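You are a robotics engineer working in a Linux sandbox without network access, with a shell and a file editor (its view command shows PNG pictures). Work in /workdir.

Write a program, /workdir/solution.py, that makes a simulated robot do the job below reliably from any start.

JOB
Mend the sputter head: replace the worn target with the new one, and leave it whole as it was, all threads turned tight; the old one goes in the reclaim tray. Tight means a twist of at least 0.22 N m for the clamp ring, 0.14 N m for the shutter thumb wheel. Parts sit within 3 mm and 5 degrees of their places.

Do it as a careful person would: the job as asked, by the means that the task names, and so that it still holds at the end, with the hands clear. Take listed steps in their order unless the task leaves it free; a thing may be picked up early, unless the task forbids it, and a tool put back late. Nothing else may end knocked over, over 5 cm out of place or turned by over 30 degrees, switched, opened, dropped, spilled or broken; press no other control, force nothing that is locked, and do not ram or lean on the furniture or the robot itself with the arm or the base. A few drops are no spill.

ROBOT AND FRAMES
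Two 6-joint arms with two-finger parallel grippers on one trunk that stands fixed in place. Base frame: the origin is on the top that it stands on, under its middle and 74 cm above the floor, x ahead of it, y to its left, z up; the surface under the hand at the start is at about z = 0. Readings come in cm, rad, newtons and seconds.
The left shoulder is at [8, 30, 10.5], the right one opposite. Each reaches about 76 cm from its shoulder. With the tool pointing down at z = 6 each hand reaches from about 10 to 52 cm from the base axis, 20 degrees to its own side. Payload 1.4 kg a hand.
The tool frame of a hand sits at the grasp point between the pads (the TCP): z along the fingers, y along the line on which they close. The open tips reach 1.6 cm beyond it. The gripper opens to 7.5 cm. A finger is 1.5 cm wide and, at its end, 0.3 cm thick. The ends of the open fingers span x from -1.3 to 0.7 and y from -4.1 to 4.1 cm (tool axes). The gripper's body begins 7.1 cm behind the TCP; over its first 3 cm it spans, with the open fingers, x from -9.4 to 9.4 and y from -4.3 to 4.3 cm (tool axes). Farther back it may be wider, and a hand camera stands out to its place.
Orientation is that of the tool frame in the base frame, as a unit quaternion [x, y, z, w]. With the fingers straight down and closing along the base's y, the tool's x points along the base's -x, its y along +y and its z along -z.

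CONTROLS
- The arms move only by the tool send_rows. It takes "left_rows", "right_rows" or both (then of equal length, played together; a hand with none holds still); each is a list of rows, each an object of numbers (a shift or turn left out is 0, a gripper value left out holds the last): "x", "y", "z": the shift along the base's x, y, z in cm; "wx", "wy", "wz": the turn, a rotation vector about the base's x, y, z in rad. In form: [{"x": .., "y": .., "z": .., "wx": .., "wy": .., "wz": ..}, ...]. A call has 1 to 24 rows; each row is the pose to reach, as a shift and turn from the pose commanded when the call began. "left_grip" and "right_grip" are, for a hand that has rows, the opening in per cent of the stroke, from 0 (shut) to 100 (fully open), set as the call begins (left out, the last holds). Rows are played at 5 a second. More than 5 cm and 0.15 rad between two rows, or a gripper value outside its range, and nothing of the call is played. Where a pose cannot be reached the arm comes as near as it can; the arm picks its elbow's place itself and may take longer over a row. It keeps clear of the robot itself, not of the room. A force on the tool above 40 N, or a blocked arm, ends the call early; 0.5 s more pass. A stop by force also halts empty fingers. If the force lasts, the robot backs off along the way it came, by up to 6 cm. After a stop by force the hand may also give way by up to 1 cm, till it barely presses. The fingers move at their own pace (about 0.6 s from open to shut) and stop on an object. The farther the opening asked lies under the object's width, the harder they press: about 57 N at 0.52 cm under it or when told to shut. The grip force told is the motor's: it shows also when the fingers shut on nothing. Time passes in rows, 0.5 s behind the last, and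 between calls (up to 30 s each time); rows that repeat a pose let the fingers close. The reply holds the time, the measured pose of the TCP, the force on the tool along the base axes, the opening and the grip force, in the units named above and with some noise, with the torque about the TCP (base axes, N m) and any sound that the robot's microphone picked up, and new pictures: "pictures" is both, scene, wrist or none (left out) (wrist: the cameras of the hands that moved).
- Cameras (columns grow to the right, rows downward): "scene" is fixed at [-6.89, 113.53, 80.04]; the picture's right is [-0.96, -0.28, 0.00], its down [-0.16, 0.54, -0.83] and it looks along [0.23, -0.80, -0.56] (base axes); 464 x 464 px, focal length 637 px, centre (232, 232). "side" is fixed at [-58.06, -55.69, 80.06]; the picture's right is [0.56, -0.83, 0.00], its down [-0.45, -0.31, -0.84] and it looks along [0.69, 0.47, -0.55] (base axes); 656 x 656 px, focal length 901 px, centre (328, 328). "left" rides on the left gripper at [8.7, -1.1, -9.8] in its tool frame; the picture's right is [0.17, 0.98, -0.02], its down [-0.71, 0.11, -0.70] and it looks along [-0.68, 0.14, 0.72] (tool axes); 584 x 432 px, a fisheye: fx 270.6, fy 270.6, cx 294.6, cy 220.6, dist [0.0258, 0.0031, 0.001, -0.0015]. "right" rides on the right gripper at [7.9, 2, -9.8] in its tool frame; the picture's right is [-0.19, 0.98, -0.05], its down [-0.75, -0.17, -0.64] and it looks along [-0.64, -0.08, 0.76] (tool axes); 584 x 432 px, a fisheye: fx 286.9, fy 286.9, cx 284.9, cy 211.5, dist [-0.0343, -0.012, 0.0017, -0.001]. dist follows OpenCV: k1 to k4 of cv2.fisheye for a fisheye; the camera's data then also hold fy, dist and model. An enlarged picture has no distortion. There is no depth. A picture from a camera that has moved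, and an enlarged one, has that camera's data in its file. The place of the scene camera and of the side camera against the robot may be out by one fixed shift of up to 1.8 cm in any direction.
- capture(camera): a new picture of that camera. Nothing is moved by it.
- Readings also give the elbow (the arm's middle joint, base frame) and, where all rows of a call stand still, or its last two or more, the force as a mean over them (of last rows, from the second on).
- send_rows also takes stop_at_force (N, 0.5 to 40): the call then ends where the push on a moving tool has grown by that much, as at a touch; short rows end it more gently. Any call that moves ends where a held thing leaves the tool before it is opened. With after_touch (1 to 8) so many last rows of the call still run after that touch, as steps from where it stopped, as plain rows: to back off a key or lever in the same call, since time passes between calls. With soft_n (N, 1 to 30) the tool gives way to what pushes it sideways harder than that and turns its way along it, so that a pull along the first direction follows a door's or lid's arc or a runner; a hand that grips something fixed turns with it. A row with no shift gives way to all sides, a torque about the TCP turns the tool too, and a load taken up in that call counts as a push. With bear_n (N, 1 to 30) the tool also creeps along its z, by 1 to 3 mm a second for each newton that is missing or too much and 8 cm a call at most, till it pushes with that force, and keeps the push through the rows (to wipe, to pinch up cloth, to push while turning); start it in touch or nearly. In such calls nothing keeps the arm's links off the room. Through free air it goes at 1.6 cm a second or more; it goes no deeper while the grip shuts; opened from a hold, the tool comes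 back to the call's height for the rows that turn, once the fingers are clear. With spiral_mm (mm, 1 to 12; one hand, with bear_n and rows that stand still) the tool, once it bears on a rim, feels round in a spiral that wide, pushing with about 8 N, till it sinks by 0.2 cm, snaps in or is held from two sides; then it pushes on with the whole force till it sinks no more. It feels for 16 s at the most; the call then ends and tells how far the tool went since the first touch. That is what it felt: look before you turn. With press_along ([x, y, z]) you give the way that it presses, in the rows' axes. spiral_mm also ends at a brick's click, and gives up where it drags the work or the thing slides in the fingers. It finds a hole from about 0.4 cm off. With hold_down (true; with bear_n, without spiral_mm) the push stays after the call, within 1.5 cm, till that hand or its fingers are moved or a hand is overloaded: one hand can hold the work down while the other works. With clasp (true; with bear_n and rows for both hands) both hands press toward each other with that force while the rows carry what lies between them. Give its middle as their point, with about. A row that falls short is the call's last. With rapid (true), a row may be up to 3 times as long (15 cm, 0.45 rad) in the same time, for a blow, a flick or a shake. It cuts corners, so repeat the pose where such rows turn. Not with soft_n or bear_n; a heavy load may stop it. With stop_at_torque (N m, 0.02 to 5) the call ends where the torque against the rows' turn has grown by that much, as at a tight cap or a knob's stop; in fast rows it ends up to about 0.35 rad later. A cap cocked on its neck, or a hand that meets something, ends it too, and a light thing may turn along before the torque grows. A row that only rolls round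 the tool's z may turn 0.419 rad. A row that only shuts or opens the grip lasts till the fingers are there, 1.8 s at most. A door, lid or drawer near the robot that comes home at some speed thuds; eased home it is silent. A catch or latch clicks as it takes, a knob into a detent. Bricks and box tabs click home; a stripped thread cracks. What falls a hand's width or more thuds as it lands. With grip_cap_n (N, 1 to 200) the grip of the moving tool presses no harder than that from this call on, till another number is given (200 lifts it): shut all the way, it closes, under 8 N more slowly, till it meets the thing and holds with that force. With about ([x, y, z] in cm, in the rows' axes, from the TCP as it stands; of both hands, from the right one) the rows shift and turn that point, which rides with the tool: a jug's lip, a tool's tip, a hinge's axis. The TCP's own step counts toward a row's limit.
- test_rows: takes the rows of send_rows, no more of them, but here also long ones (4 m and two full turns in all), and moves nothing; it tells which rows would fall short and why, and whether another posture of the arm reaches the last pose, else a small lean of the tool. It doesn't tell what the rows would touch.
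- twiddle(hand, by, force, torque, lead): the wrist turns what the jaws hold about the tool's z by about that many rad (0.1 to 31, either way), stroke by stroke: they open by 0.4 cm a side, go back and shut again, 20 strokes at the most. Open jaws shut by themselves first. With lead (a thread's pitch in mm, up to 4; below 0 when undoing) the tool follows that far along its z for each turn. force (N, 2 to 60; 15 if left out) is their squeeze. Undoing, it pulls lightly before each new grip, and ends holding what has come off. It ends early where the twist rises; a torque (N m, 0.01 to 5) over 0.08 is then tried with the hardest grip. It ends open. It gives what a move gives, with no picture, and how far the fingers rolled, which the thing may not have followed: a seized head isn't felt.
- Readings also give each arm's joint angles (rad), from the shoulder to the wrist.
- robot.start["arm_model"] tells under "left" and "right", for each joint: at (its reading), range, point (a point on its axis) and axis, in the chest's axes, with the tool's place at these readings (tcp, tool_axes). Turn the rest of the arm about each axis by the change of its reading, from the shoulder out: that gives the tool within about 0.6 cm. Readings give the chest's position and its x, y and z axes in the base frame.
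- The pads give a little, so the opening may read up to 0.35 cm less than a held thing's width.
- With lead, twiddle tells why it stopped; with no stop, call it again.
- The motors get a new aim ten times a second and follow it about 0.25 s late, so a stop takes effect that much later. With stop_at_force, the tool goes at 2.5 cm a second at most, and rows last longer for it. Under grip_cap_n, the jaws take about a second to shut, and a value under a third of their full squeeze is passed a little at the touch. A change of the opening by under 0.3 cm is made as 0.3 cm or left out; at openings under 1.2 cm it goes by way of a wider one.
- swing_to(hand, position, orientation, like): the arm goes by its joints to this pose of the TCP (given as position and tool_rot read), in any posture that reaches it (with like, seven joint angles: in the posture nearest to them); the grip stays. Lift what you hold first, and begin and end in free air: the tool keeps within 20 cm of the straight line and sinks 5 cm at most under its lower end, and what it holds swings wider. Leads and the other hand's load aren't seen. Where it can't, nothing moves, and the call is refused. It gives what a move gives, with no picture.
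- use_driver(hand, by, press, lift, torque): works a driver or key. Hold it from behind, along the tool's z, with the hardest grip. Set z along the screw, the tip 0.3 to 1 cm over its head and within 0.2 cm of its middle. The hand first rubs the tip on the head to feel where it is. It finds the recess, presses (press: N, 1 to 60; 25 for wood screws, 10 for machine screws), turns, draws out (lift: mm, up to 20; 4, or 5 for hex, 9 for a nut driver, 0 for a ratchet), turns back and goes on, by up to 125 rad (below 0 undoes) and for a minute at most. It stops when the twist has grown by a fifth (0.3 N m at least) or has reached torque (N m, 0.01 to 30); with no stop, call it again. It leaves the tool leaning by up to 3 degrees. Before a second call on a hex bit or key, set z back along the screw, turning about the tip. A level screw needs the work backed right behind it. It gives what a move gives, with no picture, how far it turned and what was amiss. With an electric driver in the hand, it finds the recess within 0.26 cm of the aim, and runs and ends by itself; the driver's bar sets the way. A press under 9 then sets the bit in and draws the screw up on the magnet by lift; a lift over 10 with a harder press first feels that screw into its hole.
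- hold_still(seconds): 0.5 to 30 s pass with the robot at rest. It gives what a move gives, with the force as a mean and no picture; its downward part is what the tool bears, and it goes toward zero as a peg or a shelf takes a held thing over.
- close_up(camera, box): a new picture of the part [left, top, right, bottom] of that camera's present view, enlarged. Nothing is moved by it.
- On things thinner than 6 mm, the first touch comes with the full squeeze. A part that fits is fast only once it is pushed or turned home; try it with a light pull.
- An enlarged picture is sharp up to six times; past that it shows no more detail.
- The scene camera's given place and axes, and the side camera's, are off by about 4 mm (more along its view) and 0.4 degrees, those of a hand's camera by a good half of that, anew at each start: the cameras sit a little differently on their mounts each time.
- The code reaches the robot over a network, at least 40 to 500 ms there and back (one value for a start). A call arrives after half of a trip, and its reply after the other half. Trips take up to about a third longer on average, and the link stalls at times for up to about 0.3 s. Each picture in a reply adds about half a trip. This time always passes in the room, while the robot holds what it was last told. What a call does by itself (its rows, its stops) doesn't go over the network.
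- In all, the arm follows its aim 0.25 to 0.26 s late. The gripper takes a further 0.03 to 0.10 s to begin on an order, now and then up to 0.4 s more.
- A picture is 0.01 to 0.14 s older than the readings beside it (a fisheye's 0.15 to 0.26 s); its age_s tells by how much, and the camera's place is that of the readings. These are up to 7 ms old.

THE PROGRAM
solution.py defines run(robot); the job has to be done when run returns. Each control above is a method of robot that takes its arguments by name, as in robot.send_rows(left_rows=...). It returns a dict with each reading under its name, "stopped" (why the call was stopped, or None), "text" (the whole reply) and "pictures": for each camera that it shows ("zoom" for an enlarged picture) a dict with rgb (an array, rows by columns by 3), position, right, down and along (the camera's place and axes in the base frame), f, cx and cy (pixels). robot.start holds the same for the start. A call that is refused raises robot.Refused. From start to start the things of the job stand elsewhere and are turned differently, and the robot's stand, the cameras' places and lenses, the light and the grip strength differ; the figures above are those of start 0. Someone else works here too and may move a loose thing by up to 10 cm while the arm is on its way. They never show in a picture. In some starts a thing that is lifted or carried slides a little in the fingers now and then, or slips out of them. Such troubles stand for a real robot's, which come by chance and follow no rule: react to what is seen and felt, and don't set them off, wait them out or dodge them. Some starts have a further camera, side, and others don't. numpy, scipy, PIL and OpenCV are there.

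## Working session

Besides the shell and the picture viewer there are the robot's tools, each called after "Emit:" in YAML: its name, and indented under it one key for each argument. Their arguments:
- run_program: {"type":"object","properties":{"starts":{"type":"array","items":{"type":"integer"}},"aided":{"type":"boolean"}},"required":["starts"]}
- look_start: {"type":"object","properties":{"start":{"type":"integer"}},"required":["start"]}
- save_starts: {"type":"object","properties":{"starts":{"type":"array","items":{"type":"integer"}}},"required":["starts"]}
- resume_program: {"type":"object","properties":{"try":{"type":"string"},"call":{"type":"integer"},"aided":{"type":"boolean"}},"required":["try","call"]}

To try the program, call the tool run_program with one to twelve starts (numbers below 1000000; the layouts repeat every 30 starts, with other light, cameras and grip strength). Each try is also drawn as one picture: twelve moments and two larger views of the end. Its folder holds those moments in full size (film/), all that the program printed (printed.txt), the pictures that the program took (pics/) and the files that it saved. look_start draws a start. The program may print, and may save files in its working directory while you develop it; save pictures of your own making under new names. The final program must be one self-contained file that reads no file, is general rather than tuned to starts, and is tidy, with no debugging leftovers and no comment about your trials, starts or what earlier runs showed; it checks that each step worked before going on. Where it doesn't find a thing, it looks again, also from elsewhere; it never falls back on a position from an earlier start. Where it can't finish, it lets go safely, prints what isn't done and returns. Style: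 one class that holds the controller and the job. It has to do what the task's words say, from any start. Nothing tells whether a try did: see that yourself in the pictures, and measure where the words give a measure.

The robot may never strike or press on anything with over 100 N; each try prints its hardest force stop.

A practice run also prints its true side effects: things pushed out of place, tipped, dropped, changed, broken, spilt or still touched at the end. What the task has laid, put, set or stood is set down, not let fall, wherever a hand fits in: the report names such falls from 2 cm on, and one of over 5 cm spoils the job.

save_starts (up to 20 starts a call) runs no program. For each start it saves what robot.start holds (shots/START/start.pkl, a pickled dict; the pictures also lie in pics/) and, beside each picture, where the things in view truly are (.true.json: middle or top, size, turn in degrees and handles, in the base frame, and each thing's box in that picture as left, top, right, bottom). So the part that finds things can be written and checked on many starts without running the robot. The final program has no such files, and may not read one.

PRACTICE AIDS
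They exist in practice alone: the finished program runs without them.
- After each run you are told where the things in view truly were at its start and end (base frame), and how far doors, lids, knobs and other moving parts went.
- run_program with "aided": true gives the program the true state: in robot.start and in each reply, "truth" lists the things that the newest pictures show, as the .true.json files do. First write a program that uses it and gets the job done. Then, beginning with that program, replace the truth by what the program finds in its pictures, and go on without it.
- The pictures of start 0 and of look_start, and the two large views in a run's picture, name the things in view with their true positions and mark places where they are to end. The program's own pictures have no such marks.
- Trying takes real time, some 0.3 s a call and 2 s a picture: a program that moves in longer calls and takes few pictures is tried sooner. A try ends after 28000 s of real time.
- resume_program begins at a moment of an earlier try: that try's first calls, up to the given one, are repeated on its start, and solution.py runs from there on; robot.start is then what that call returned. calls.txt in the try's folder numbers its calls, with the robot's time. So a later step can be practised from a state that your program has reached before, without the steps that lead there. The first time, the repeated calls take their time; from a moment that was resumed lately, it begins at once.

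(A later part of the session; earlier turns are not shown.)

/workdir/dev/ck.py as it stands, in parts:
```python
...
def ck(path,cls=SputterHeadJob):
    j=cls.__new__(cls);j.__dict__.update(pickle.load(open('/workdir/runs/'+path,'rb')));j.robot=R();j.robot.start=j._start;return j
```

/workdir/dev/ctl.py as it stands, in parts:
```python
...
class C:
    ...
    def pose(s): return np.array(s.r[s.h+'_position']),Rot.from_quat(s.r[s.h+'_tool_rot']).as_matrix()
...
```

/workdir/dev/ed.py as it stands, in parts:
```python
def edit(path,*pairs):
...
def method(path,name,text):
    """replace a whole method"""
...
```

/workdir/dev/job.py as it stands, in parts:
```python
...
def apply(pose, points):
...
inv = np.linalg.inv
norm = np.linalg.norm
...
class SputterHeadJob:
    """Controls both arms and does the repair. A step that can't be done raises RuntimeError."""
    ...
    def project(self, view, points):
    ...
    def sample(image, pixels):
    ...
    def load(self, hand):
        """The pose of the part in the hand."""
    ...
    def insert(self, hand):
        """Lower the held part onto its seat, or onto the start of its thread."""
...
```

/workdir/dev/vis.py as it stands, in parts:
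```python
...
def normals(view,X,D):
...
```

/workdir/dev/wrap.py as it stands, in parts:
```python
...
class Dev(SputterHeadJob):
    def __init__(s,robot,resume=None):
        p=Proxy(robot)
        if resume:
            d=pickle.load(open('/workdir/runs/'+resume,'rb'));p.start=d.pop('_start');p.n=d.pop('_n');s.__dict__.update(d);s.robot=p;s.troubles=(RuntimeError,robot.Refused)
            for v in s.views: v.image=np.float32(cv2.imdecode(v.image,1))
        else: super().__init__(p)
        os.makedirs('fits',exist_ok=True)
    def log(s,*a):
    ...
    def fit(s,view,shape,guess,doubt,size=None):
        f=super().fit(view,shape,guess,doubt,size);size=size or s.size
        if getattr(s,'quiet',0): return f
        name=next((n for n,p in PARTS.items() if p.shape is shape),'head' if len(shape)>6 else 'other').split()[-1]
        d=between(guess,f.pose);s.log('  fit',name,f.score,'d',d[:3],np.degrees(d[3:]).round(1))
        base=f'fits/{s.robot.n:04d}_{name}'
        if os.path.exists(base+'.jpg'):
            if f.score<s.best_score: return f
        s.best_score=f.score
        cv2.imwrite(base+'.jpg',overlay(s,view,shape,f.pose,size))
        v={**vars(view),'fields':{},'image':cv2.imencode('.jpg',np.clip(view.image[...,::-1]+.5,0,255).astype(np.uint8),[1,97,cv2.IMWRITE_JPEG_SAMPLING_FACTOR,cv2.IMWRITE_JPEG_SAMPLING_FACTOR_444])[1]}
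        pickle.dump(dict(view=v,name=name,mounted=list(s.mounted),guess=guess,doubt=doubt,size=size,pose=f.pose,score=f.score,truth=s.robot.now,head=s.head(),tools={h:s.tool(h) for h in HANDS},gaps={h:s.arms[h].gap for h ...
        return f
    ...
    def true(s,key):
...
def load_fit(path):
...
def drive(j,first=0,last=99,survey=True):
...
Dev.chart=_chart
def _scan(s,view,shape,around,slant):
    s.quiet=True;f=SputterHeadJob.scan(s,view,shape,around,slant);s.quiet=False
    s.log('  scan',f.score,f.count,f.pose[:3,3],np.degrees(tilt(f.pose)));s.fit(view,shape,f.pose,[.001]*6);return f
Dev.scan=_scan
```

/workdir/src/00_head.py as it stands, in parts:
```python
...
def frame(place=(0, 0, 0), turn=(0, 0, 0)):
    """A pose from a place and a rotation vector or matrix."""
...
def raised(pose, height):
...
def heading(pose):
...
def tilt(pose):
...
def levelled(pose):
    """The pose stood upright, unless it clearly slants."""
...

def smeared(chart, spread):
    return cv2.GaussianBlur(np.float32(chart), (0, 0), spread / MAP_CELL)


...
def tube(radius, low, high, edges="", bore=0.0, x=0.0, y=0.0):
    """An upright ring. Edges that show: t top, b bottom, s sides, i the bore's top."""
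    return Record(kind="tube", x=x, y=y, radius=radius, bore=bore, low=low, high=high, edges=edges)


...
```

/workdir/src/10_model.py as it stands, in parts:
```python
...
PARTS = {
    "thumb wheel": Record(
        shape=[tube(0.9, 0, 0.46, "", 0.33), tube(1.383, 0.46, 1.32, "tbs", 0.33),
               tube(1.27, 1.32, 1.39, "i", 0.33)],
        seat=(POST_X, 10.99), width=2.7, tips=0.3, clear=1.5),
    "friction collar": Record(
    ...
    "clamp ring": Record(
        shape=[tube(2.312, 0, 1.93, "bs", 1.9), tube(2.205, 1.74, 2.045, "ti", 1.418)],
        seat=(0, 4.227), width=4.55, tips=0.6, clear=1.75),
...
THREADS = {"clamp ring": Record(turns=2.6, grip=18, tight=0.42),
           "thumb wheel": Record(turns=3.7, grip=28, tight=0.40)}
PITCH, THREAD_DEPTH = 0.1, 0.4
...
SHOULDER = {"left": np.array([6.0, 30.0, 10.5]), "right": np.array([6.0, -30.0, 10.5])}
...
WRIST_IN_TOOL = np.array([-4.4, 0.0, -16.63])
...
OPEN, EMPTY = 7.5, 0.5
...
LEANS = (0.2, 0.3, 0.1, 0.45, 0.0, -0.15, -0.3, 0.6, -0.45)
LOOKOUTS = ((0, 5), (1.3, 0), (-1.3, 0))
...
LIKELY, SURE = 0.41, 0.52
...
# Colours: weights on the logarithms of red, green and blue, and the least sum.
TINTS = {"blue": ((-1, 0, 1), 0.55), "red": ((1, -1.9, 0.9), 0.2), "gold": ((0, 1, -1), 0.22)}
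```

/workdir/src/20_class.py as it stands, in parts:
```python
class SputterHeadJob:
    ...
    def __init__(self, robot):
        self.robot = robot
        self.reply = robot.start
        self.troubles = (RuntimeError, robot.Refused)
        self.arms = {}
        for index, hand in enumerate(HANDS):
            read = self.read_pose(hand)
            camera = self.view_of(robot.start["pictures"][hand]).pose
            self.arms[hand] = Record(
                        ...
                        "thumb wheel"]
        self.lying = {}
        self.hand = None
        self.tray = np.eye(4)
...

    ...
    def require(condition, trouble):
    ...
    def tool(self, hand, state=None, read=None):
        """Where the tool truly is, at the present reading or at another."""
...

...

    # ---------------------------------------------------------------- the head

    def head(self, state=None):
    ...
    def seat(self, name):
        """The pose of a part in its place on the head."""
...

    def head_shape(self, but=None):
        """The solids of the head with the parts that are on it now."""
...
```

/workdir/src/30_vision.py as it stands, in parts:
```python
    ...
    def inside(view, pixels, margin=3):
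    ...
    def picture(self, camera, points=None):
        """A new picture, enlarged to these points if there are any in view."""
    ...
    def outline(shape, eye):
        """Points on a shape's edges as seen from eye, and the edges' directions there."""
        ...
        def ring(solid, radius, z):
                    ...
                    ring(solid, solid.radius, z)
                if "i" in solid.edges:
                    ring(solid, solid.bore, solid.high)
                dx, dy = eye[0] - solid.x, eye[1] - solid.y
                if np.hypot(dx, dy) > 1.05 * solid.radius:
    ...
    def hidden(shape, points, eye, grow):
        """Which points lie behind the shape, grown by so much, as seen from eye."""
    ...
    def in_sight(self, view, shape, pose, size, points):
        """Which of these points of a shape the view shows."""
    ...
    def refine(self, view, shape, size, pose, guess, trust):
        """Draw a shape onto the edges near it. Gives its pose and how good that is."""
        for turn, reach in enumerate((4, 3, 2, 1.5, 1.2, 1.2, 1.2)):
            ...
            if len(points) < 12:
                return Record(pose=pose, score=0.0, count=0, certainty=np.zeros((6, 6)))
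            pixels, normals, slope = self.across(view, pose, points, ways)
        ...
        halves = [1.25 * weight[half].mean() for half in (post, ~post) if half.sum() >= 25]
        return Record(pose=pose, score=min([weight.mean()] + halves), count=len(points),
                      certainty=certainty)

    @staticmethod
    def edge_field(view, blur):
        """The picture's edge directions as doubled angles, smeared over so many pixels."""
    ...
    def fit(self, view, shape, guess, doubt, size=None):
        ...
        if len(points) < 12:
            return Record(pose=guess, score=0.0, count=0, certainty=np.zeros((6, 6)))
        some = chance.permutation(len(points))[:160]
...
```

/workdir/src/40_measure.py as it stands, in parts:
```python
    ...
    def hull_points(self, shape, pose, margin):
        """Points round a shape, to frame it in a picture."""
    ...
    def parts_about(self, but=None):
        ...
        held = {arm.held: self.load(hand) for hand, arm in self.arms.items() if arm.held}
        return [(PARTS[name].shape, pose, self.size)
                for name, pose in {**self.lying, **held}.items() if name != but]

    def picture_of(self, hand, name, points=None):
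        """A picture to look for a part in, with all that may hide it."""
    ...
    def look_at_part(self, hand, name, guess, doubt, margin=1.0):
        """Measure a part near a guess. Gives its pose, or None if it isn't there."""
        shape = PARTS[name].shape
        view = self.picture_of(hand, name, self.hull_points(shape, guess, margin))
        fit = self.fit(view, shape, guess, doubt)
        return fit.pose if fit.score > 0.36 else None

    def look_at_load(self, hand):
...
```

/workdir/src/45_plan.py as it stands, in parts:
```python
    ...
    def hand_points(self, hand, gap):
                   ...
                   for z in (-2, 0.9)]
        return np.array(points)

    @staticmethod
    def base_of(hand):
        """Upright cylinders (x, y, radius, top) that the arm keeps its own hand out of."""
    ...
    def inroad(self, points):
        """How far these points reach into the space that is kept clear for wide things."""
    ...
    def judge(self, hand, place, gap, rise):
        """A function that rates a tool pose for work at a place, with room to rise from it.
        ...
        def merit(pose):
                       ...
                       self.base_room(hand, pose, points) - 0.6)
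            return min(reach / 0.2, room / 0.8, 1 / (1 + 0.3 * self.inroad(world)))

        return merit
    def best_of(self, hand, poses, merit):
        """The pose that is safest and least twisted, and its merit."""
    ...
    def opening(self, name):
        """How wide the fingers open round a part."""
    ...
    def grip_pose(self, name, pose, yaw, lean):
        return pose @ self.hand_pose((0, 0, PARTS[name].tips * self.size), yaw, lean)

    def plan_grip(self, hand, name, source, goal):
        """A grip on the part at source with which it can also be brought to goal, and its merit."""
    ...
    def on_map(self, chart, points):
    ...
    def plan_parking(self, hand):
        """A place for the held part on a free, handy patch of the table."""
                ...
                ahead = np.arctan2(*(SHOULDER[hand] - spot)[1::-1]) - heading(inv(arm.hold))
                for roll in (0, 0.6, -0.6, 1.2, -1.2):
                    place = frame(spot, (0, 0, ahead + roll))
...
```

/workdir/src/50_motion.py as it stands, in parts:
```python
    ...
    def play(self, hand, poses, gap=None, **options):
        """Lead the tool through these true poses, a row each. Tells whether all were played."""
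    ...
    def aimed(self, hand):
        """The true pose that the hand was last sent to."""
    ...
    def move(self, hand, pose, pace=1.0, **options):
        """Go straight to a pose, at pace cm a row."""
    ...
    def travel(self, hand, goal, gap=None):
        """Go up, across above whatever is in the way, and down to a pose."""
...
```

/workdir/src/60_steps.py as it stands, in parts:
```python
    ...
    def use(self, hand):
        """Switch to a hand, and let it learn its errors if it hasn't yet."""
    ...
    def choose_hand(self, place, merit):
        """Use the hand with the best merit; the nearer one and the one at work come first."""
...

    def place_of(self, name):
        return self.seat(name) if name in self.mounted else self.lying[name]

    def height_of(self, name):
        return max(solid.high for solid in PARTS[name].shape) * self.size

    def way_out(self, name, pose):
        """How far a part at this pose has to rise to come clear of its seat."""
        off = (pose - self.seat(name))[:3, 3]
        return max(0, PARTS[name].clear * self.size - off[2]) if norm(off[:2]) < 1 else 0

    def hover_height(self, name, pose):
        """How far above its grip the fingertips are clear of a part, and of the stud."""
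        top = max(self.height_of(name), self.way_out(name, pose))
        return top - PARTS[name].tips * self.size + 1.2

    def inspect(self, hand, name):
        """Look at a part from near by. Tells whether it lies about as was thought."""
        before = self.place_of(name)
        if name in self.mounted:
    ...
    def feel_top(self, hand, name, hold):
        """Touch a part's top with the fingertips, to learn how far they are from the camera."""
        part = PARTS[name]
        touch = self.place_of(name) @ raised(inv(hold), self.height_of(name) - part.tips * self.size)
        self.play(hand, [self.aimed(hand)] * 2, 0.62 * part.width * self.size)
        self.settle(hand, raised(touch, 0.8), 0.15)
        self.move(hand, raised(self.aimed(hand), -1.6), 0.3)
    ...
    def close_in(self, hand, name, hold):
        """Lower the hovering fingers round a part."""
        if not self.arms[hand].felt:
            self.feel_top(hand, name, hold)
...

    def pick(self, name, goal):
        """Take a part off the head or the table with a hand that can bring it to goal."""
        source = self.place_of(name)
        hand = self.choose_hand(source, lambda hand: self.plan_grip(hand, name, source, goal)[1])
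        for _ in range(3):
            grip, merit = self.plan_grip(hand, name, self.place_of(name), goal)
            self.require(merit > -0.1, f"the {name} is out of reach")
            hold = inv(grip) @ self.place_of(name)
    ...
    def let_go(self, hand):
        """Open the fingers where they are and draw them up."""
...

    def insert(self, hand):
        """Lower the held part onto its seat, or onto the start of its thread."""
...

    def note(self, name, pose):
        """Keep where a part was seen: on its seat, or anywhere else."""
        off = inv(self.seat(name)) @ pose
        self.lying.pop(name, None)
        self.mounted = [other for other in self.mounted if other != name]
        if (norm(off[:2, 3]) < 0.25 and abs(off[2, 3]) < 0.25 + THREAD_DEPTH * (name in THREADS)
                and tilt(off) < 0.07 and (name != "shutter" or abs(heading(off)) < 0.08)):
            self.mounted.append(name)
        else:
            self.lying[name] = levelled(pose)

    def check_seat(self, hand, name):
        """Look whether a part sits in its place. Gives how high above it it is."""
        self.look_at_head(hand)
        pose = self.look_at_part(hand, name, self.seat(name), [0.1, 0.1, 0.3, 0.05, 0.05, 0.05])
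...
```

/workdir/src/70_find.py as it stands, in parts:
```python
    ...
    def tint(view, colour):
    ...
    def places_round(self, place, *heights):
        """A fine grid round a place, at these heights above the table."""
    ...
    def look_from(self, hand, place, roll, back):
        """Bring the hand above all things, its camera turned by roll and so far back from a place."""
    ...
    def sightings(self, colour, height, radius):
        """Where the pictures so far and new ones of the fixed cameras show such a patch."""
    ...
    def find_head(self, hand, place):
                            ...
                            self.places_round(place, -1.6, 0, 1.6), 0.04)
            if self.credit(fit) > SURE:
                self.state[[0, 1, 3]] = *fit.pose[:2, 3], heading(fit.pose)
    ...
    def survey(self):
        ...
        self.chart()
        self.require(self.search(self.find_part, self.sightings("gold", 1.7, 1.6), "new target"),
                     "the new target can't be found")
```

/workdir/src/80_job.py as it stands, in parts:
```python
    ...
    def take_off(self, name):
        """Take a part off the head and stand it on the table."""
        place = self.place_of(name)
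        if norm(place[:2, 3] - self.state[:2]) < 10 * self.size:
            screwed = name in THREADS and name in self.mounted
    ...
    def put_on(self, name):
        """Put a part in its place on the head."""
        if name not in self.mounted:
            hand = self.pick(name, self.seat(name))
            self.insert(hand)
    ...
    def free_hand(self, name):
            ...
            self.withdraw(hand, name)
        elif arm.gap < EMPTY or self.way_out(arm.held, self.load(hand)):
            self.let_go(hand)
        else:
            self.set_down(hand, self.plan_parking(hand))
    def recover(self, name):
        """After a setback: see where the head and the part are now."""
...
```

View /workdir/v/a.jpg

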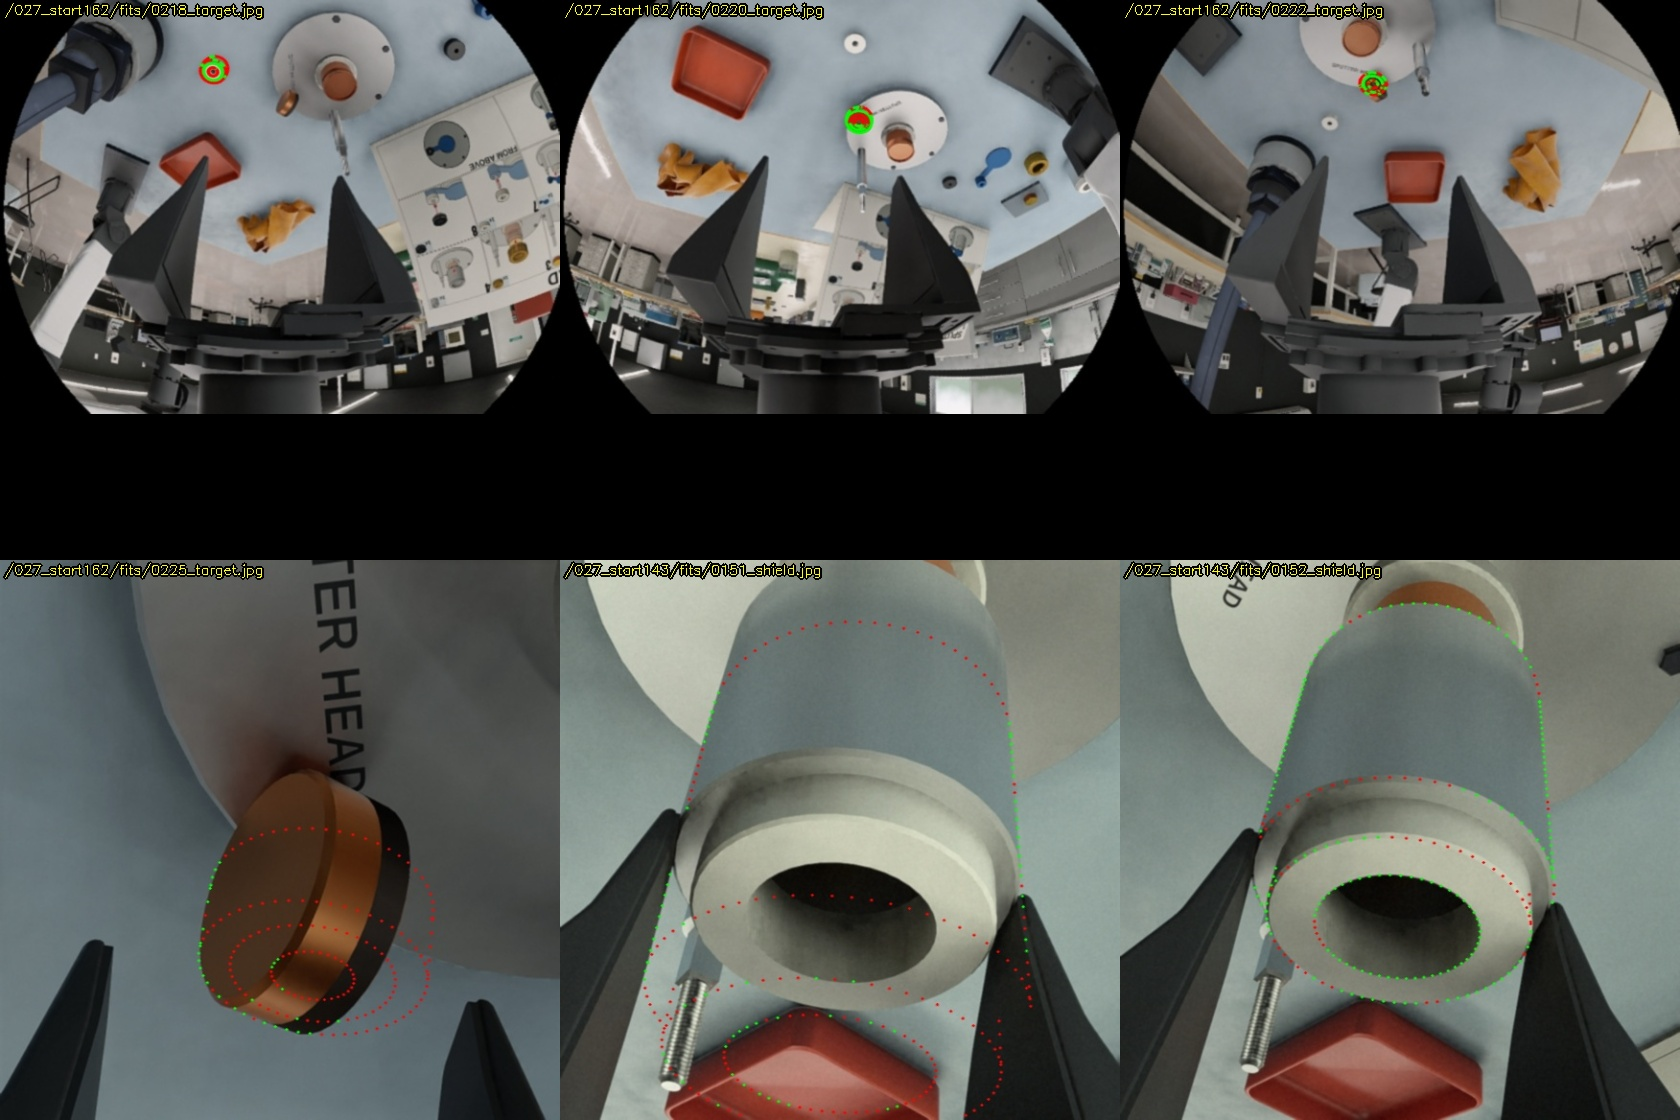

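```bash
cd /workdir && for d in runs/0{1,2}*; do if [ -f $d/calls.log ] && grep -q "held thing left" $d/calls.log; then echo "== $d"; grep "held thing left" $d/calls.log | sed -E 's/F=.*gap/gap/' | cut -c1-190; grep -A60 "RECOVER.*held thing" $d/log.txt | grep -E "RECOVER.*held|find_part" | head -3 | cut -c1-130; fi; done 2>/dev/null | head -90; grep -l "held thing" runs/024*/printed.txt
```

```text
== runs/012_start0
#289 t=435.1 send_rows {'left_rows': 5} p=[20.49, -0.09, 3.72] gap=1.15/0.1 q6=0.063 ['stopped in row 5 (left hand): the held thing left the tool; the commanded pose is now the measured one'
== runs/017_start0
#344 t=523.6 send_rows {'left_rows': 13} p=[18.92, 1.64, 12.63] gap=2.3/0.1 q6=0.072 ['stopped in row 5 (left hand): the held thing left the tool; the commanded pose is now the measured one'
#344 t=523.6 RECOVER shield stopped in row 5 (left hand): the held thing left the tool; the commanded pose is now the measured one
== runs/021_start37
#199 t=362.3 send_rows {'right_rows': 17} p=[24.16, -22.99, 14.35] gap=0.6/0.0 q6=0.155 ['heard: thud', 'stopped in row 10 (right hand): the held thing left the tool; the commanded pose is n
#199 t=362.3 RECOVER worn target stopped in row 10 (right hand): the held thing left the tool; the commanded pose is now the measu
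#207 t=373.4 find_part right worn target -> True ([24.7, -23.4, -0.1], -170.0, 0, [-0.7, 0.6])
#239 t=431.4 find_part right worn target -> True ([23.9, -40.0, 0.3], 79.0, 0, [-0.3, 0.9])
== runs/022_start44
#529 t=904.1 send_rows {'grip_cap_n': 28, 'stop_at_torque': 0.22, 'rapid': True, 'right_rows': 16} p=[39.51, -33.09, 12.05] gap=0.0/38.7 q6=0.693 ['head pan, tilt: [-0.709, 1.037]', 'stopped
#529 t=904.1 RECOVER thumb wheel stopped in row 14 (right hand): the held thing left the tool; the commanded pose is now the measu
#537 t=916.4 find_part right thumb wheel -> True ([37.8, -31.8, 10.6], -3.0, 0, [9.9, 11.2])
== runs/026_start123
#158 t=265.7 send_rows {'left_rows': 14} p=[17.7, 11.93, 10.47] gap=0.0/39.5 q6=0.538 ['stopped in row 6 (left hand): the held thing left the tool; the commanded pose is now the measured one
#158 t=265.7 RECOVER shield stopped in row 6 (left hand): the held thing left the tool; the commanded pose is now the measured one
#166 t=275.2 find_part left shield -> True ([17.5, 10.9, 3.9], -162.0, 0, [0.8, 7.0])
== runs/026_start141
#209 t=369.7 send_rows {'left_rows': 12} p=[23.31, 11.72, 15.32] gap=0.0/3.9 q6=-0.002 ['stopped in row 6 (left hand): the held thing left the tool; the commanded pose is now the measured on
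#209 t=369.7 RECOVER worn target stopped in row 6 (left hand): the held thing left the tool; the commanded pose is now the measure
#217 t=378.2 find_part left worn target -> True ([22.9, 12.0, 5.3], -34.0, 0, [4.6, 6.0])
== runs/027_start162
#211 t=405.4 send_rows {'left_rows': 12} p=[19.91, 2.87, 13.39] gap=0.95/0.1 q6=-0.024 ['heard: thud', 'stopped in row 7 (left hand): the held thing left the tool; the commanded pose is now 
#211 t=405.4 RECOVER worn target stopped in row 7 (left hand): the held thing left the tool; the commanded pose is now the measure
#222 t=429.4 find_part left worn target -> True ([20.8, 5.2, 2.1], -84.0, 90, [0.0, 4.2])
#237 t=461.9 find_part left worn target -> True ([20.8, 5.2, 2.1], -84.0, 90, [0.0, 4.2])
== runs/027_start170
#257 t=423.6 send_rows {'left_rows': 24} p=[21.93, 41.23, 7.21] gap=0.0/27.0 q6=0.084 ['stopped in row 9 (left hand): the held thing left the tool; the commanded pose is now the measured one
#257 t=423.6 RECOVER clamp ring stopped in row 9 (left hand): the held thing left the tool; the commanded pose is now the measured
#265 t=436.9 find_part left clamp ring -> True ([20.8, 43.5, 0.4], -67.0, 0, [-0.6, 1.4])
runs/024_start109/printed.txt
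runs/024_start112/printed.txt
runs/024_start96/printed.txt
```

```bash
cd /workdir && rm -f v/a.jpg && ls runs/027_start162/pics | head -30 | tr '\n' ' ' && ls pics v | head -40; ls runs | head -30 | tr '\n' ' '; du -sh runs; df -h /workdir | tail -1
```

```text
000_left.json 000_left.png 000_right.json 000_right.png 000_scene.json 000_scene.png 000_side.json 000_side.png 003_left.json 003_left.png 007_left.json 007_left.png 009_left.json 009_left.png 013_right.json 013_right.png 016_right.json 016_right.png 018_right.json 018_right.png 019_scene.json 019_scene.png 020_side.json 020_side.png 022_left.json 022_left.png 023_zoom.json 023_zoom.png 026_zoom.json 026_zoom.png pics:

v:
a.png
b.jpg
fit.pkl
lay.png
obs.pkl
003_start15 004_start0 005_start0 006_start17 006_start2 006_start30 007_start0 008_start0 009_start0 010_start0 011_start0 012_start0 013_start0 014_start0 015_start0 016_start0 017_start0 017_start2 018_start0 019_start1 019_start10 019_start14 019_start2 019_start21 019_start26 019_start29 019_start3 020_start0 020_start2 020_start3 7.0G	runs
/dev/vda        252G  8.7G   73G  11% /
```

```bash
cd /workdir && rm -f v/a.jpg && python3 dev/mont.py v/a.jpg 3 560 runs/027_start162/fits/02{36,37,51,52}_target.jpg $(ls runs/027_start170/fits/*_target.jpg | tail -3 | head -2); grep -h -B3 -A3 "held thing" runs/024_start{109,112,96}/printed.txt | cut -c1-150 | head -20; python3 -c "
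import json,glob
t=json.load(open(glob.glob('shots/0/pics/*scene.true.json')[0]))
for x in (t if isinstance(t,list) else t.get('things',t)): print(x)
" | cut -c1-330 | grep -i "aperture\|shield\|target"
```

```text
Setback: stopped in row 13 (left hand): the held thing left the tool; the commanded pose is now the measured one.
The new target is in, the head is whole and tight, the old target is in the tray.
--
Setback: stopped in row 4 (left hand): the held thing left the tool; the commanded pose is now the measured one.
The new target is in, the head is whole and tight, the old target is in the tray.
--
Setback: stopped in row 4 (left hand): the held thing left the tool; the commanded pose is now the measured one.
Setback: stopped in row 9 (left hand): the held thing left the tool; the commanded pose is now the measured one.
Setback: the left arm fell short.
Setback: the left arm fell short.
Setback: the left arm fell short.
{'name': 'new target', 'centre': [27.0, 47.1, 1.4], 'size': [3.1, 3.1, 1.2], 'yaw': -43.0, 'tilt': 0, 'foot_top_z': [0.8, 2.0], 'box': [143, 367, 163, 386]}
{'name': 'aperture ring', 'centre': [26.0, 16.2, 7.0], 'size': [4.5, 4.5, 1.4], 'yaw': -52.0, 'tilt': 0, 'foot_top_z': [6.2, 7.7], 'box': [203, 245, 226, 254]}
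{'name': 'cathode shield', 'centre': [26.0, 16.2, 4.1], 'size': [5.4, 5.4, 5.5], 'yaw': -52.0, 'tilt': 0, 'foot_top_z': [1.3, 6.8], 'box': [201, 244, 228, 278]}
```

View /workdir/v/a.jpg

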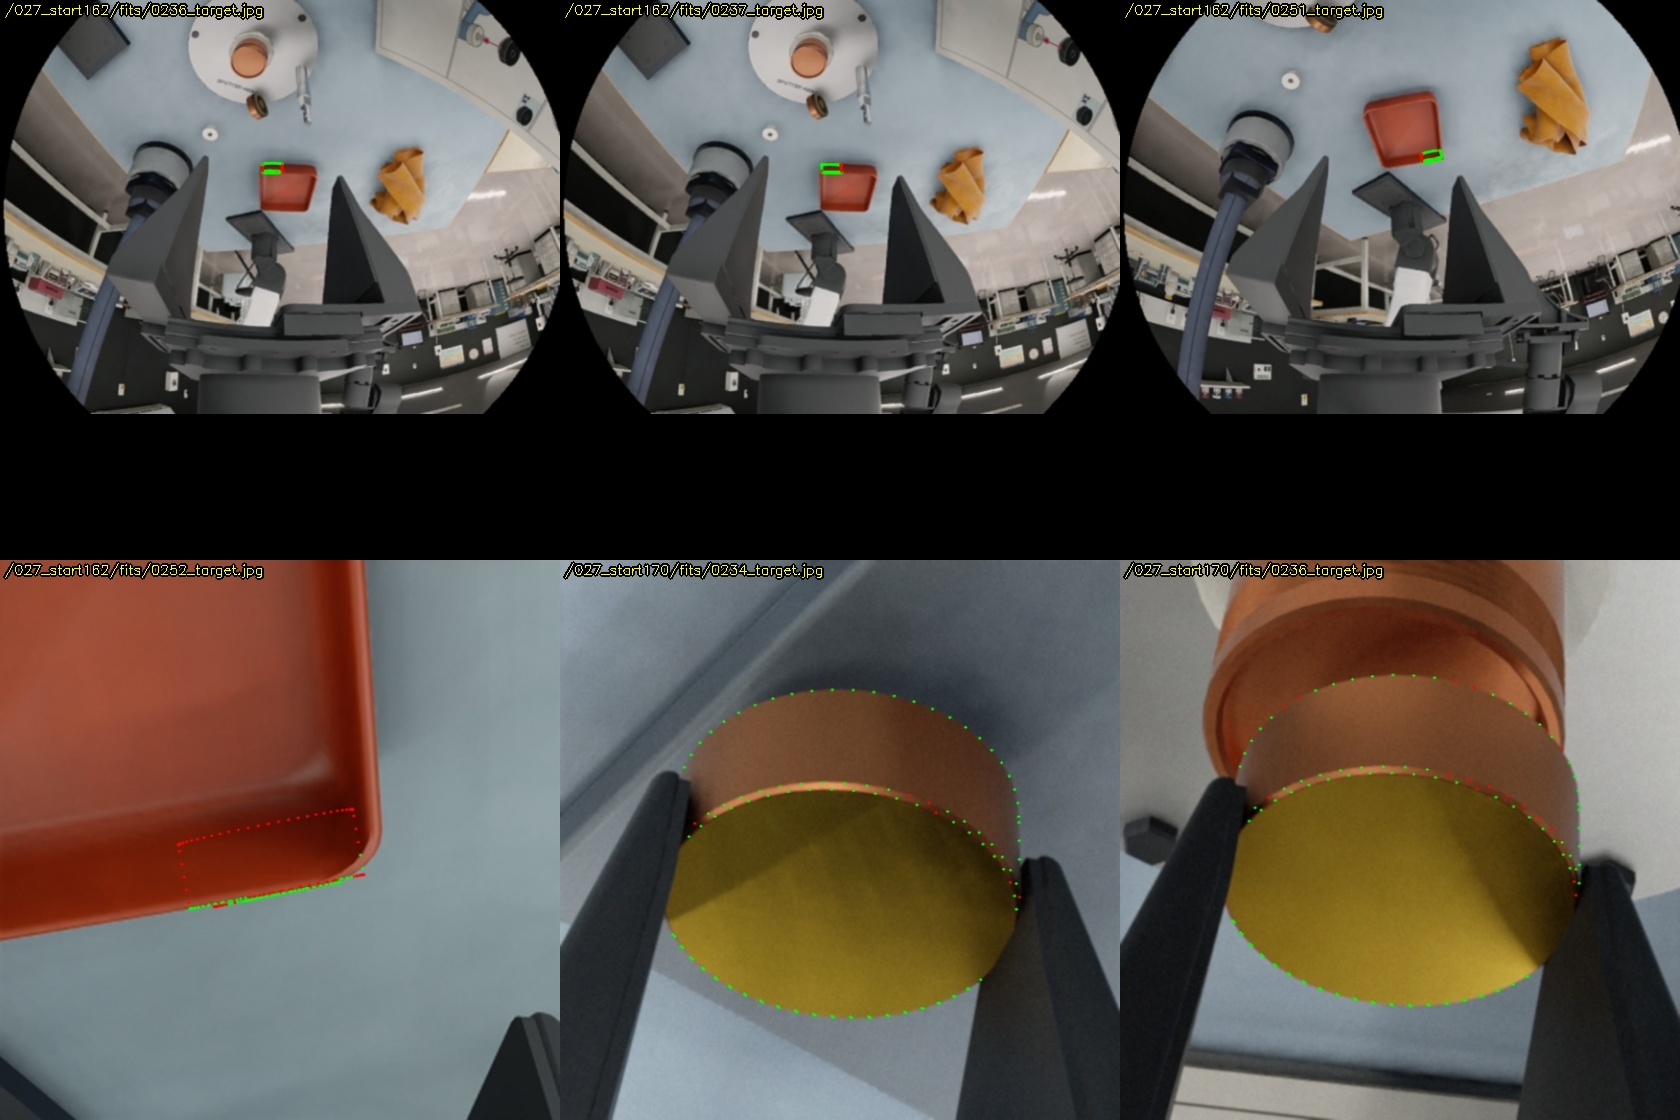

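```bash
cd /workdir && cp -r src keep/src_v2 && cp dev/job.py keep/v2.py && cat > /tmp/t3.py <<'E'
import sys,glob; sys.path.insert(0,'/workdir/dev')
from wrap import *
j=SputterHeadJob.__new__(SputterHeadJob)
a=np.linspace(0,6.28,12,endpoint=False)
for d in sorted(glob.glob('runs/02[267]_start*')):
    top=[];side=[];body=[]
    for p in sorted(glob.glob(d+'/fits/*_target.pkl'))[-6:]:
        f=load_fit(p);t=f.truth.get('new target')
        if not t or norm(f.pose[:3,3]-t['centre'])>2 or f.score<.5: continue
        y=np.log(f.view.image+10)@(-1,1.9,-.9)
        e=apply(inv(f.pose),f.view.pose[:3,3]);b=np.arctan2(e[1],e[0])+np.linspace(-.6,.6,5)
        top.append(np.median(j.sample(np.float32(y),j.project(f.view,apply(f.pose,np.c_[np.cos(a),np.sin(a),1.28+0*a]*f.size)))))
        side.append(np.median(j.sample(np.float32(y),j.project(f.view,apply(f.pose,np.c_[1.62*np.cos(b),1.62*np.sin(b),.6+0*b]*f.size)))))
    if top: print(d[5:],'gold %.2f..%.2f'%(min(top),max(top)),'copper %.2f..%.2f'%(min(side),max(side)))
E
python3 /tmp/t3.py
```

```text
022_start34 gold 1.06..1.11 copper -0.29..-0.14
022_start35 gold 0.30..0.60 copper -0.52..-0.23
022_start38 gold 0.33..0.33 copper -0.20..-0.20
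022_start44 gold 0.51..0.62 copper -0.37..-0.19
022_start51 gold 0.93..0.97 copper -0.10..-0.07
022_start56 gold 0.76..0.91 copper -0.19..-0.13
022_start58 gold 0.79..0.88 copper -0.17..0.04
022_start59 gold 0.66..0.66 copper -0.37..-0.37
022_start67 gold 0.90..1.13 copper 0.09..0.15
022_start73 gold 0.71..0.76 copper -0.07..0.04
026_start120 gold 1.26..1.40 copper -0.14..-0.05
026_start121 gold 0.81..1.09 copper -0.14..-0.10
026_start122 gold 0.70..0.92 copper -0.37..-0.04
026_start123 gold 0.73..0.92 copper -0.15..0.02
026_start127 gold 0.53..0.64 copper -0.49..-0.23
026_start130 gold 1.06..1.39 copper -0.08..0.08
026_start141 gold 0.96..1.39 copper -0.05..0.01
026_start145 gold 0.52..0.69 copper -0.60..-0.32
026_start146 gold 0.25..1.01 copper -0.32..-0.22
026_start147 gold 0.77..0.82 copper -0.32..-0.12
026_start96 gold 0.29..0.67 copper -0.57..-0.17
027_start143 gold 0.86..0.90 copper -0.15..0.04
027_start154 gold 1.12..1.29 copper -0.29..-0.06
027_start155 gold 1.17..1.37 copper -0.57..-0.16
027_start158 gold 0.65..0.90 copper -0.34..-0.19
027_start159 gold 0.73..0.92 copper -0.34..-0.13
027_start161 gold 0.56..0.63 copper -0.52..-0.23
027_start166 gold 0.24..0.99 copper -0.14..0.02
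027_start168 gold 0.36..0.60 copper -0.45..-0.15
027_start169 gold 0.72..0.74 copper -0.31..-0.25
027_start170 gold 0.76..0.81 copper -0.27..-0.05
027_start178 gold 0.75..0.79 copper -0.24..-0.05
```

```bash
cd /workdir && python3 - <<'E'
import sys; sys.path.insert(0,'dev')
from ed import *
edit('00_head.py','''    """An upright ring. Edges that show: t top, b bottom, s sides, i the bore's top."""''',
'''    """An upright ring. Edges that show: t top, b bottom, s sides, i and j the bore's two ends."""''')
edit('10_model.py','''TINTS = {"blue": ((-1, 0, 1), 0.55), "red": ((1, -1.9, 0.9), 0.2), "gold": ((0, 1, -1), 0.22)}''',
'''TINTS = {"blue": ((-1, 0, 1), 0.55), "red": ((1, -1.9, 0.9), 0.2), "warm": ((0, 1, -1), 0.22),
         "gold": ((-1, 1.9, -0.9), 0.15)}''',
'''tube(2.312, 0, 1.93, "bs", 1.9)''','''tube(2.312, 0, 1.93, "bsj", 1.9)''')
edit('20_class.py','''        self.lying = {}
''','''        # The poses of the other parts, and by how many quarter turns each is tipped over. The pose
        # kept for a tipped part is that of the spot it rests on.
        self.lying = {}
        self.tipped = dict.fromkeys(PARTS, 0)
''','''    # ---------------------------------------------------------------- the head
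''','''    # ---------------------------------------------------------------- the head and its parts
''','''    def head_shape(self''','''    def place_of(self, name):
        return self.seat(name) if name in self.mounted else self.lying[name]

    def attitude(self, name, quarters=None):
        """A part's own pose when it rests on the origin, tipped as it is or by so many quarters."""
        quarters = self.tipped[name] if quarters is None else quarters
        half = max(solid.high for solid in PARTS[name].shape) * self.size / 2
        middle = PARTS[name].width * self.size / 2 if quarters == 1 else half
        return frame((0, 0, middle), (0, quarters * np.pi / 2, 0)) @ frame((0, 0, -half))

    def height_of(self, name):
        part = PARTS[name]
        return self.size * (part.width if self.tipped[name] == 1 else max(s.high for s in part.shape))

    def tips_of(self, name):
        """How high above what a part rests on the fingertips end."""
        return self.height_of(name) / 2 - 0.35 if self.tipped[name] else PARTS[name].tips * self.size

    def head_shape(self''')
edit('30_vision.py','''                if "i" in solid.edges:
                    ring(solid, solid.bore, solid.high)
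''','''                for z in [z for z, mark in ((solid.high, "i"), (solid.low, "j")) if mark in solid.edges]:
                    ring(solid, solid.bore, z)
''','''                return Record(pose=pose, score=0.0, count=0, certainty=np.zeros((6, 6)))''',
'''                return Record(pose=pose, score=0.0, credit=0.0)''',
'''            return Record(pose=guess, score=0.0, count=0, certainty=np.zeros((6, 6)))''',
'''            return Record(pose=guess, score=0.0, credit=0.0)''',
'''        return Record(pose=pose, score=min([weight.mean()] + halves), count=len(points),
                      certainty=certainty)
''','''        score = min([weight.mean()] + halves)
        variety = np.linalg.eigvalsh(normals.T * weight @ normals)[0] / (weight.sum() + 1e-6)
        return Record(pose=pose, score=score, certainty=certainty,
                      credit=score * min(1, len(points) / 60, variety / 0.15))
''','''        """Draw a shape onto the edges near it. Gives its pose and how good that is."""''',
'''        """Draw a shape onto the edges near it. Gives its pose, how well it matches (score), and
        that score lessened where the edges are few or all run one way (credit)."""''')
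edit('40_measure.py','''        return [(PARTS[name].shape, pose, self.size)
''','''        return [(PARTS[name].shape, pose @ self.attitude(name), self.size)
''','''        shape = PARTS[name].shape
        view = self.picture_of(hand, name, self.hull_points(shape, guess, margin))
        fit = self.fit(view, shape, guess, doubt)
        return fit.pose if fit.score > 0.36 else None
''','''        shape, attitude = PARTS[name].shape, self.attitude(name)
        view = self.picture_of(hand, name, self.hull_points(shape, guess @ attitude, margin))
        fit = self.fit(view, shape, guess @ attitude, doubt)
        return fit.pose @ inv(attitude) if fit.score > 0.36 else None
''')
edit('45_plan.py','''        return np.array(points)

    @staticmethod
    def base_of''','''        points += [(WRIST_IN_TOOL[0] + 4 * np.cos(angle), 4 * np.sin(angle), z)
                   for angle in np.arange(0, 6.2, 0.4) for z in (-10, -13, -16, -19)]
        return np.array(points)

    @staticmethod
    def base_of''','''            return min(reach / 0.2, room / 0.8, 1 / (1 + 0.3 * self.inroad(world)))
''','''            low = (points[:, 2] < -3) & (world[:, 2] < self.state[2] + 2.5)
            blind = (low & (self.on_map(self.free, world) <= 0)).any()
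            return min(reach / 0.2, room / 0.8, 1 / (1 + 0.3 * self.inroad(world) + blind))
''','''(0, 0, PARTS[name].tips * self.size), yaw, lean)''','''(0, 0, self.tips_of(name)), yaw, lean)''')
method('45_plan.py','plan_grip','''
    def utmost_lean(self, name):
        """How far the hand can lean round a part before its body nears the table."""
        return 0.6 + 0.075 * self.tips_of(name)

    def plan_grip(self, hand, name, goal):
        """A grip on a part with which it can also be brought to goal, and its merit."""
        source, rise = self.place_of(name), max(PARTS[name].clear * self.size + 0.5, 2.5)
        yaws = np.linspace(0, 2 * np.pi, 36, endpoint=False)
        sides = (0, np.pi) if self.tipped[name] == 1 else yaws
        here = self.judge(hand, source[:3, 3], self.opening(name), rise)
        if goal is None:
            # To tip a part over, the hand leans far; on a rim, it comes from the side of the top.
            poses = [self.grip_pose(name, source, yaw, way * self.utmost_lean(name)) for yaw in sides
                     for way in (1, -1) if self.tipped[name] == 2 or way * np.cos(yaw) > 0]
            return self.best_of(hand, poses, here)
        there = self.judge(hand, goal[:3, 3], self.opening(name), rise)
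        plans = []
        for lean in LEANS:
            poses = [self.grip_pose(name, source, yaw, lean) for yaw in sides]
            if name == "shutter":
                carry = goal @ inv(source)
                plans.append(self.best_of(hand, poses, lambda p: min(here(p), there(carry @ p))))
            else:
                pose, merit = self.best_of(hand, poses, here)
                ends = [there(self.grip_pose(name, goal, yaw, lean)) for yaw in yaws]
                plans.append((pose, min(merit, max(ends))))
            if plans[-1][1] > 0.6:
                break
        return max(plans, key=lambda plan: plan[1])
''')
edit('45_plan.py','for roll in (0, 0.6, -0.6, 1.2, -1.2):','for roll in (0, 0.6, -0.6, 1.2, -1.2, 1.7, -1.7):')
method('60_steps.py','place_of','');method('60_steps.py','height_of','')
edit('60_steps.py','''        return top - PARTS[name].tips * self.size + 1.2''','''        return top - self.tips_of(name) + 1.2''',
'''        part = PARTS[name]
        touch = self.place_of(name) @ raised(inv(hold), self.height_of(name) - part.tips * self.size)
        self.play(hand, [self.aimed(hand)] * 2, 0.62 * part.width * self.size)
''','''        touch = self.place_of(name) @ raised(inv(hold), self.height_of(name) - self.tips_of(name))
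        self.play(hand, [self.aimed(hand)] * 2, 0.62 * PARTS[name].width * self.size)
''','''        if not self.arms[hand].felt:''','''        if not (self.arms[hand].felt or self.tipped[name]):''',
'''        """Take a part off the head or the table with a hand that can bring it to goal."""
        source = self.place_of(name)
        hand = self.choose_hand(source, lambda hand: self.plan_grip(hand, name, source, goal)[1])
        for _ in range(3):
            grip, merit = self.plan_grip(hand, name, self.place_of(name), goal)
''','''        """Take a part with a hand that can bring it to goal or, without one, tip it over."""
        hand = self.choose_hand(self.place_of(name), lambda hand: self.plan_grip(hand, name, goal)[1])
        for _ in range(3):
            grip, merit = self.plan_grip(hand, name, goal)
''','def pick(self, name, goal):','def pick(self, name, goal=None):',
'''    def insert(self, hand):''','''    def lower(self, hand):
        """Lower the held part until it rests on something."""
        for _ in range(12):
            level = self.tool(hand)[2, 3]
            self.move(hand, raised(self.aimed(hand), -0.6))
            if level - self.tool(hand)[2, 3] < 0.15:
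                break

    def stand_up(self, name):
        """Bring a part from its side or its top onto its foot, a quarter turn at a time."""
        for _ in range(4):
            if not self.tipped[name]:
                return
            hand = self.pick(name)
            arm = self.arms[hand]
            self.tipped[name] -= 1
            lean = np.sign(arm.hold[0, 2]) * self.utmost_lean(name)
            arm.hold = inv(self.grip_pose(name, np.eye(4), np.pi * (lean > 0), lean))
            place = self.plan_parking(hand)
            self.travel(hand, raised(place @ inv(arm.hold), 1.5))
            self.lower(hand)
            self.let_go(hand)
            self.require(self.find_part(hand, place[:3, 3], name), f"the {name} rolled away")
        self.require(not self.tipped[name], f"the {name} doesn't come upright")

    def insert(self, hand):''')
method('60_steps.py','note','''
    def note(self, name, pose):
        """Keep where a part was seen: on its seat, or anywhere else and any way up."""
        off = inv(self.seat(name)) @ pose
        self.lying.pop(name, None)
        self.mounted = [other for other in self.mounted if other != name]
        self.tipped[name] = round(2 * tilt(pose) / np.pi)
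        if (norm(off[:2, 3]) < 0.25 and abs(off[2, 3]) < 0.25 + THREAD_DEPTH * (name in THREADS)
                and tilt(off) < 0.07 and (name != "shutter" or abs(heading(off)) < 0.08)):
            self.mounted.append(name)
        else:
            spin = np.arctan2(-pose[2, 1], -pose[2, 0]) if self.tipped[name] == 1 else 0
            self.lying[name] = levelled(pose @ frame(turn=(0, 0, spin)) @ inv(self.attitude(name)))
''')
method('70_find.py','scan','''
    def likeness(self, view, shape, rings, places, lie):
        """How much each place looks like these rings of a shape that lies there in this way."""
        above = apply(inv(lie), (0, 0, 1e3)) / self.size
        points, ways = self.outline(rings, above)
        some = np.flatnonzero(~self.hidden(shape, points, above, -0.012))
        some = some[::len(some) // 90 + 1]
        world = places[:, None] + apply(lie, points[some] * self.size)
        pixels = self.project(view, world)
        dx, dy = np.moveaxis(self.project(view, world + 0.01 * ways[some] @ lie[:3, :3].T) - pixels, 2, 0)
        wanted = np.dstack([dy * dy - dx * dx, -2 * dx * dy]) / (dx * dx + dy * dy + 1e-12)[..., None]
        merit = (self.sample(self.edge_field(view, 2), pixels) * wanted).sum(2)
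        return (merit * self.inside(view, pixels)).mean(1)

    def scan(self, view, shape, places, slant, attitude=np.eye(4)):
        """The best fit of a shape that lies at one of these places, slanting about so much."""
        main = max((solid for solid in shape if solid.kind == "tube"), key=lambda ring: ring.radius)
        rings = [solid for solid in shape if (solid.x, solid.y) == (main.x, 0)]
        lies = [frame(turn=(0, 0, yaw)) @ attitude @ frame((-main.x * self.size, 0, 0))
                for yaw in (np.arange(10) * np.pi / 10 if attitude[0, 2] > 0.5 else [0])]
        merit = np.array([self.likeness(view, shape, rings, places, lie) for lie in lies])
        merit *= self.in_sight(view, [], np.eye(4), 1, places + (0, 0, main.high))
        fits = []
        while len(fits) < (8 if rings == shape else 36) and all(fit.credit < SURE for fit in fits):
            way, index = np.unravel_index(merit.argmax(), merit.shape)
            place = places[index]
            merit[:, norm((places - place)[:, :2], axis=1) < 1.5] = -1
            for yaw in [0] if rings == shape else np.linspace(0, 2 * np.pi, 12, endpoint=False):
                guess = frame(place, (0, 0, yaw)) @ lies[way]
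                spread = np.diag([0.4, 0.4, 0, slant, slant, 0.17])
                spread[:3, 2] = 0.035 * (view.pose[:3, 3] - place)
                spread[:3, 5] = np.cross((0, 0, 0.17), guess[:3, 3] - place)
                fits.append(self.fit(view, shape, guess, spread @ spread.T))
        return best_fit(fits)
''')
method('70_find.py','credit','')
method('70_find.py','find_part','''
    def face_fits(self, view, name, pose):
        """Whether the end that this pose turns to the camera has its colour: gold for a top."""
        if name != "new target":
            return True
        on_top = apply(inv(pose), view.pose[:3, 3])[2] > 0
        level = on_top * PARTS[name].shape[-1].high
        pixels = self.project(view, self.hull_points([tube(1, level, level)], pose, 0))
        return (self.sample(np.float32(self.tint(view, "gold")), pixels).mean() > 0.45) == on_top

    def look_closer(self, hand, name, pose):
        """Fits of a part about at this pose, and end for end, in an enlarged picture."""
        shape = PARTS[name].shape
        view = self.picture_of(hand, name, self.hull_points(shape, pose, 1.0))
        guesses = [pose] if name == "shutter" else [pose, pose @ self.attitude(name, 2)]
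        fits = [self.fit(view, shape, guess, [0.3, 0.3, 0.5, 0.1, 0.1, 0.08]) for guess in guesses]
        for fit in fits:
            fit.credit -= 0.04 * (tilt(fit.pose) > 2.4) + 0.15 * (not self.face_fits(view, name, fit.pose))
        return fits

    def find_part(self, hand, place, name):
        """Look for a part on its seat and, any way up, round a place. Tells if it is there."""
        shape, fits, places = PARTS[name].shape, [], self.places_round(place, 0.5)
        places = places[(self.on_map(self.bulk, places) < 6) | (norm(places - place, axis=1) < 4)]
        beside_base = norm(place[:2] - SHOULDER[hand][:2]) < 22

        def candidates():
            for roll, _ in LOOKOUTS[::-1] if beside_base else LOOKOUTS:
                self.look_from(self.use(hand), place, roll, 6)
                view = self.picture_of(hand, name)
                upright = [self.scan(view, shape, places, 0.12)]
                seated = self.fit(view, shape, self.seat(name), [0.15, 0.15, 0.6, 0.07, 0.07, 0.15])
                if (seated.pose - self.seat(name))[2, 3] > -0.35 and norm(place[:2] - self.state[:2]) < 12:
                    upright.append(seated)
                yield best_fit(upright)
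                for quarters in () if name == "shutter" else (1, 2):
                    yield self.scan(view, shape, places, 0.08, self.attitude(name, quarters))

        for candidate in candidates():
            if candidate.credit > 0.3:
                fits += [fit for fit in self.look_closer(hand, name, candidate.pose) if fit.credit > LIKELY]
            if any(fit.credit > SURE for fit in fits):
                break
        if fits:
            self.note(name, best_fit(fits).pose)
        return bool(fits)
''')
edit('70_find.py','if self.credit(fit) > SURE:','if fit.credit > SURE:','self.sightings("gold"','self.sightings("warm"')
edit('00_head.py','def smeared(','''def best_fit(fits):
    return max(fits, key=lambda fit: fit.credit)


def smeared(''')
edit('80_job.py','''        if name not in self.mounted:
            hand = self.pick(name, self.seat(name))''','''        self.stand_up(name)
        if name not in self.mounted:
            hand = self.pick(name, self.seat(name))''',
'''        elif arm.gap < EMPTY or self.way_out(arm.held, self.load(hand)):
            self.let_go(hand)
''','''        elif arm.gap < EMPTY:
            self.let_go(hand)
        elif self.way_out(arm.held, self.load(hand)):
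            self.lower(hand)
            self.let_go(hand)
''','''        """Take a part off the head and stand it on the table."""
''','''        """Take a part off the head and stand it on the table."""
        self.stand_up(name)
''')
edit('/workdir/dev/wrap.py','s.__dict__.update(d);',"s.tipped=dict.fromkeys(PARTS,0);s.__dict__.update(d);",
'def _scan(s,view,shape,around,slant):','def _scan(s,view,shape,around,slant,*a):','scan(s,view,shape,around,slant);','scan(s,view,shape,around,slant,*a);',"f.score,f.count","f.score,f.credit",
"s.log('  fit',name,f.score,'d'","s.log('  fit',name,f.score,*([f.credit] if f.credit<f.score else []),*([f'tilt {np.degrees(tilt(f.pose)):.0f}'] if tilt(f.pose)>.5 else []),'d'")
edit('/workdir/dev/ck.py','j.__dict__.update',"j.tipped=dict.fromkeys(PARTS,0);j.__dict__.update")
E
bash dev/build.sh; cat > solution.py <<'E'
import sys; sys.path.insert(0,'/workdir/dev')
from wrap import *
def run(robot):
    j=Dev(robot,'027_start162/ck211.pkl')
    try: j.recover('worn target')
    except Exception: print(traceback.format_exc()[-1200:]);return
    drive(j,5,6,False)
E
```

```text
(no output)
```

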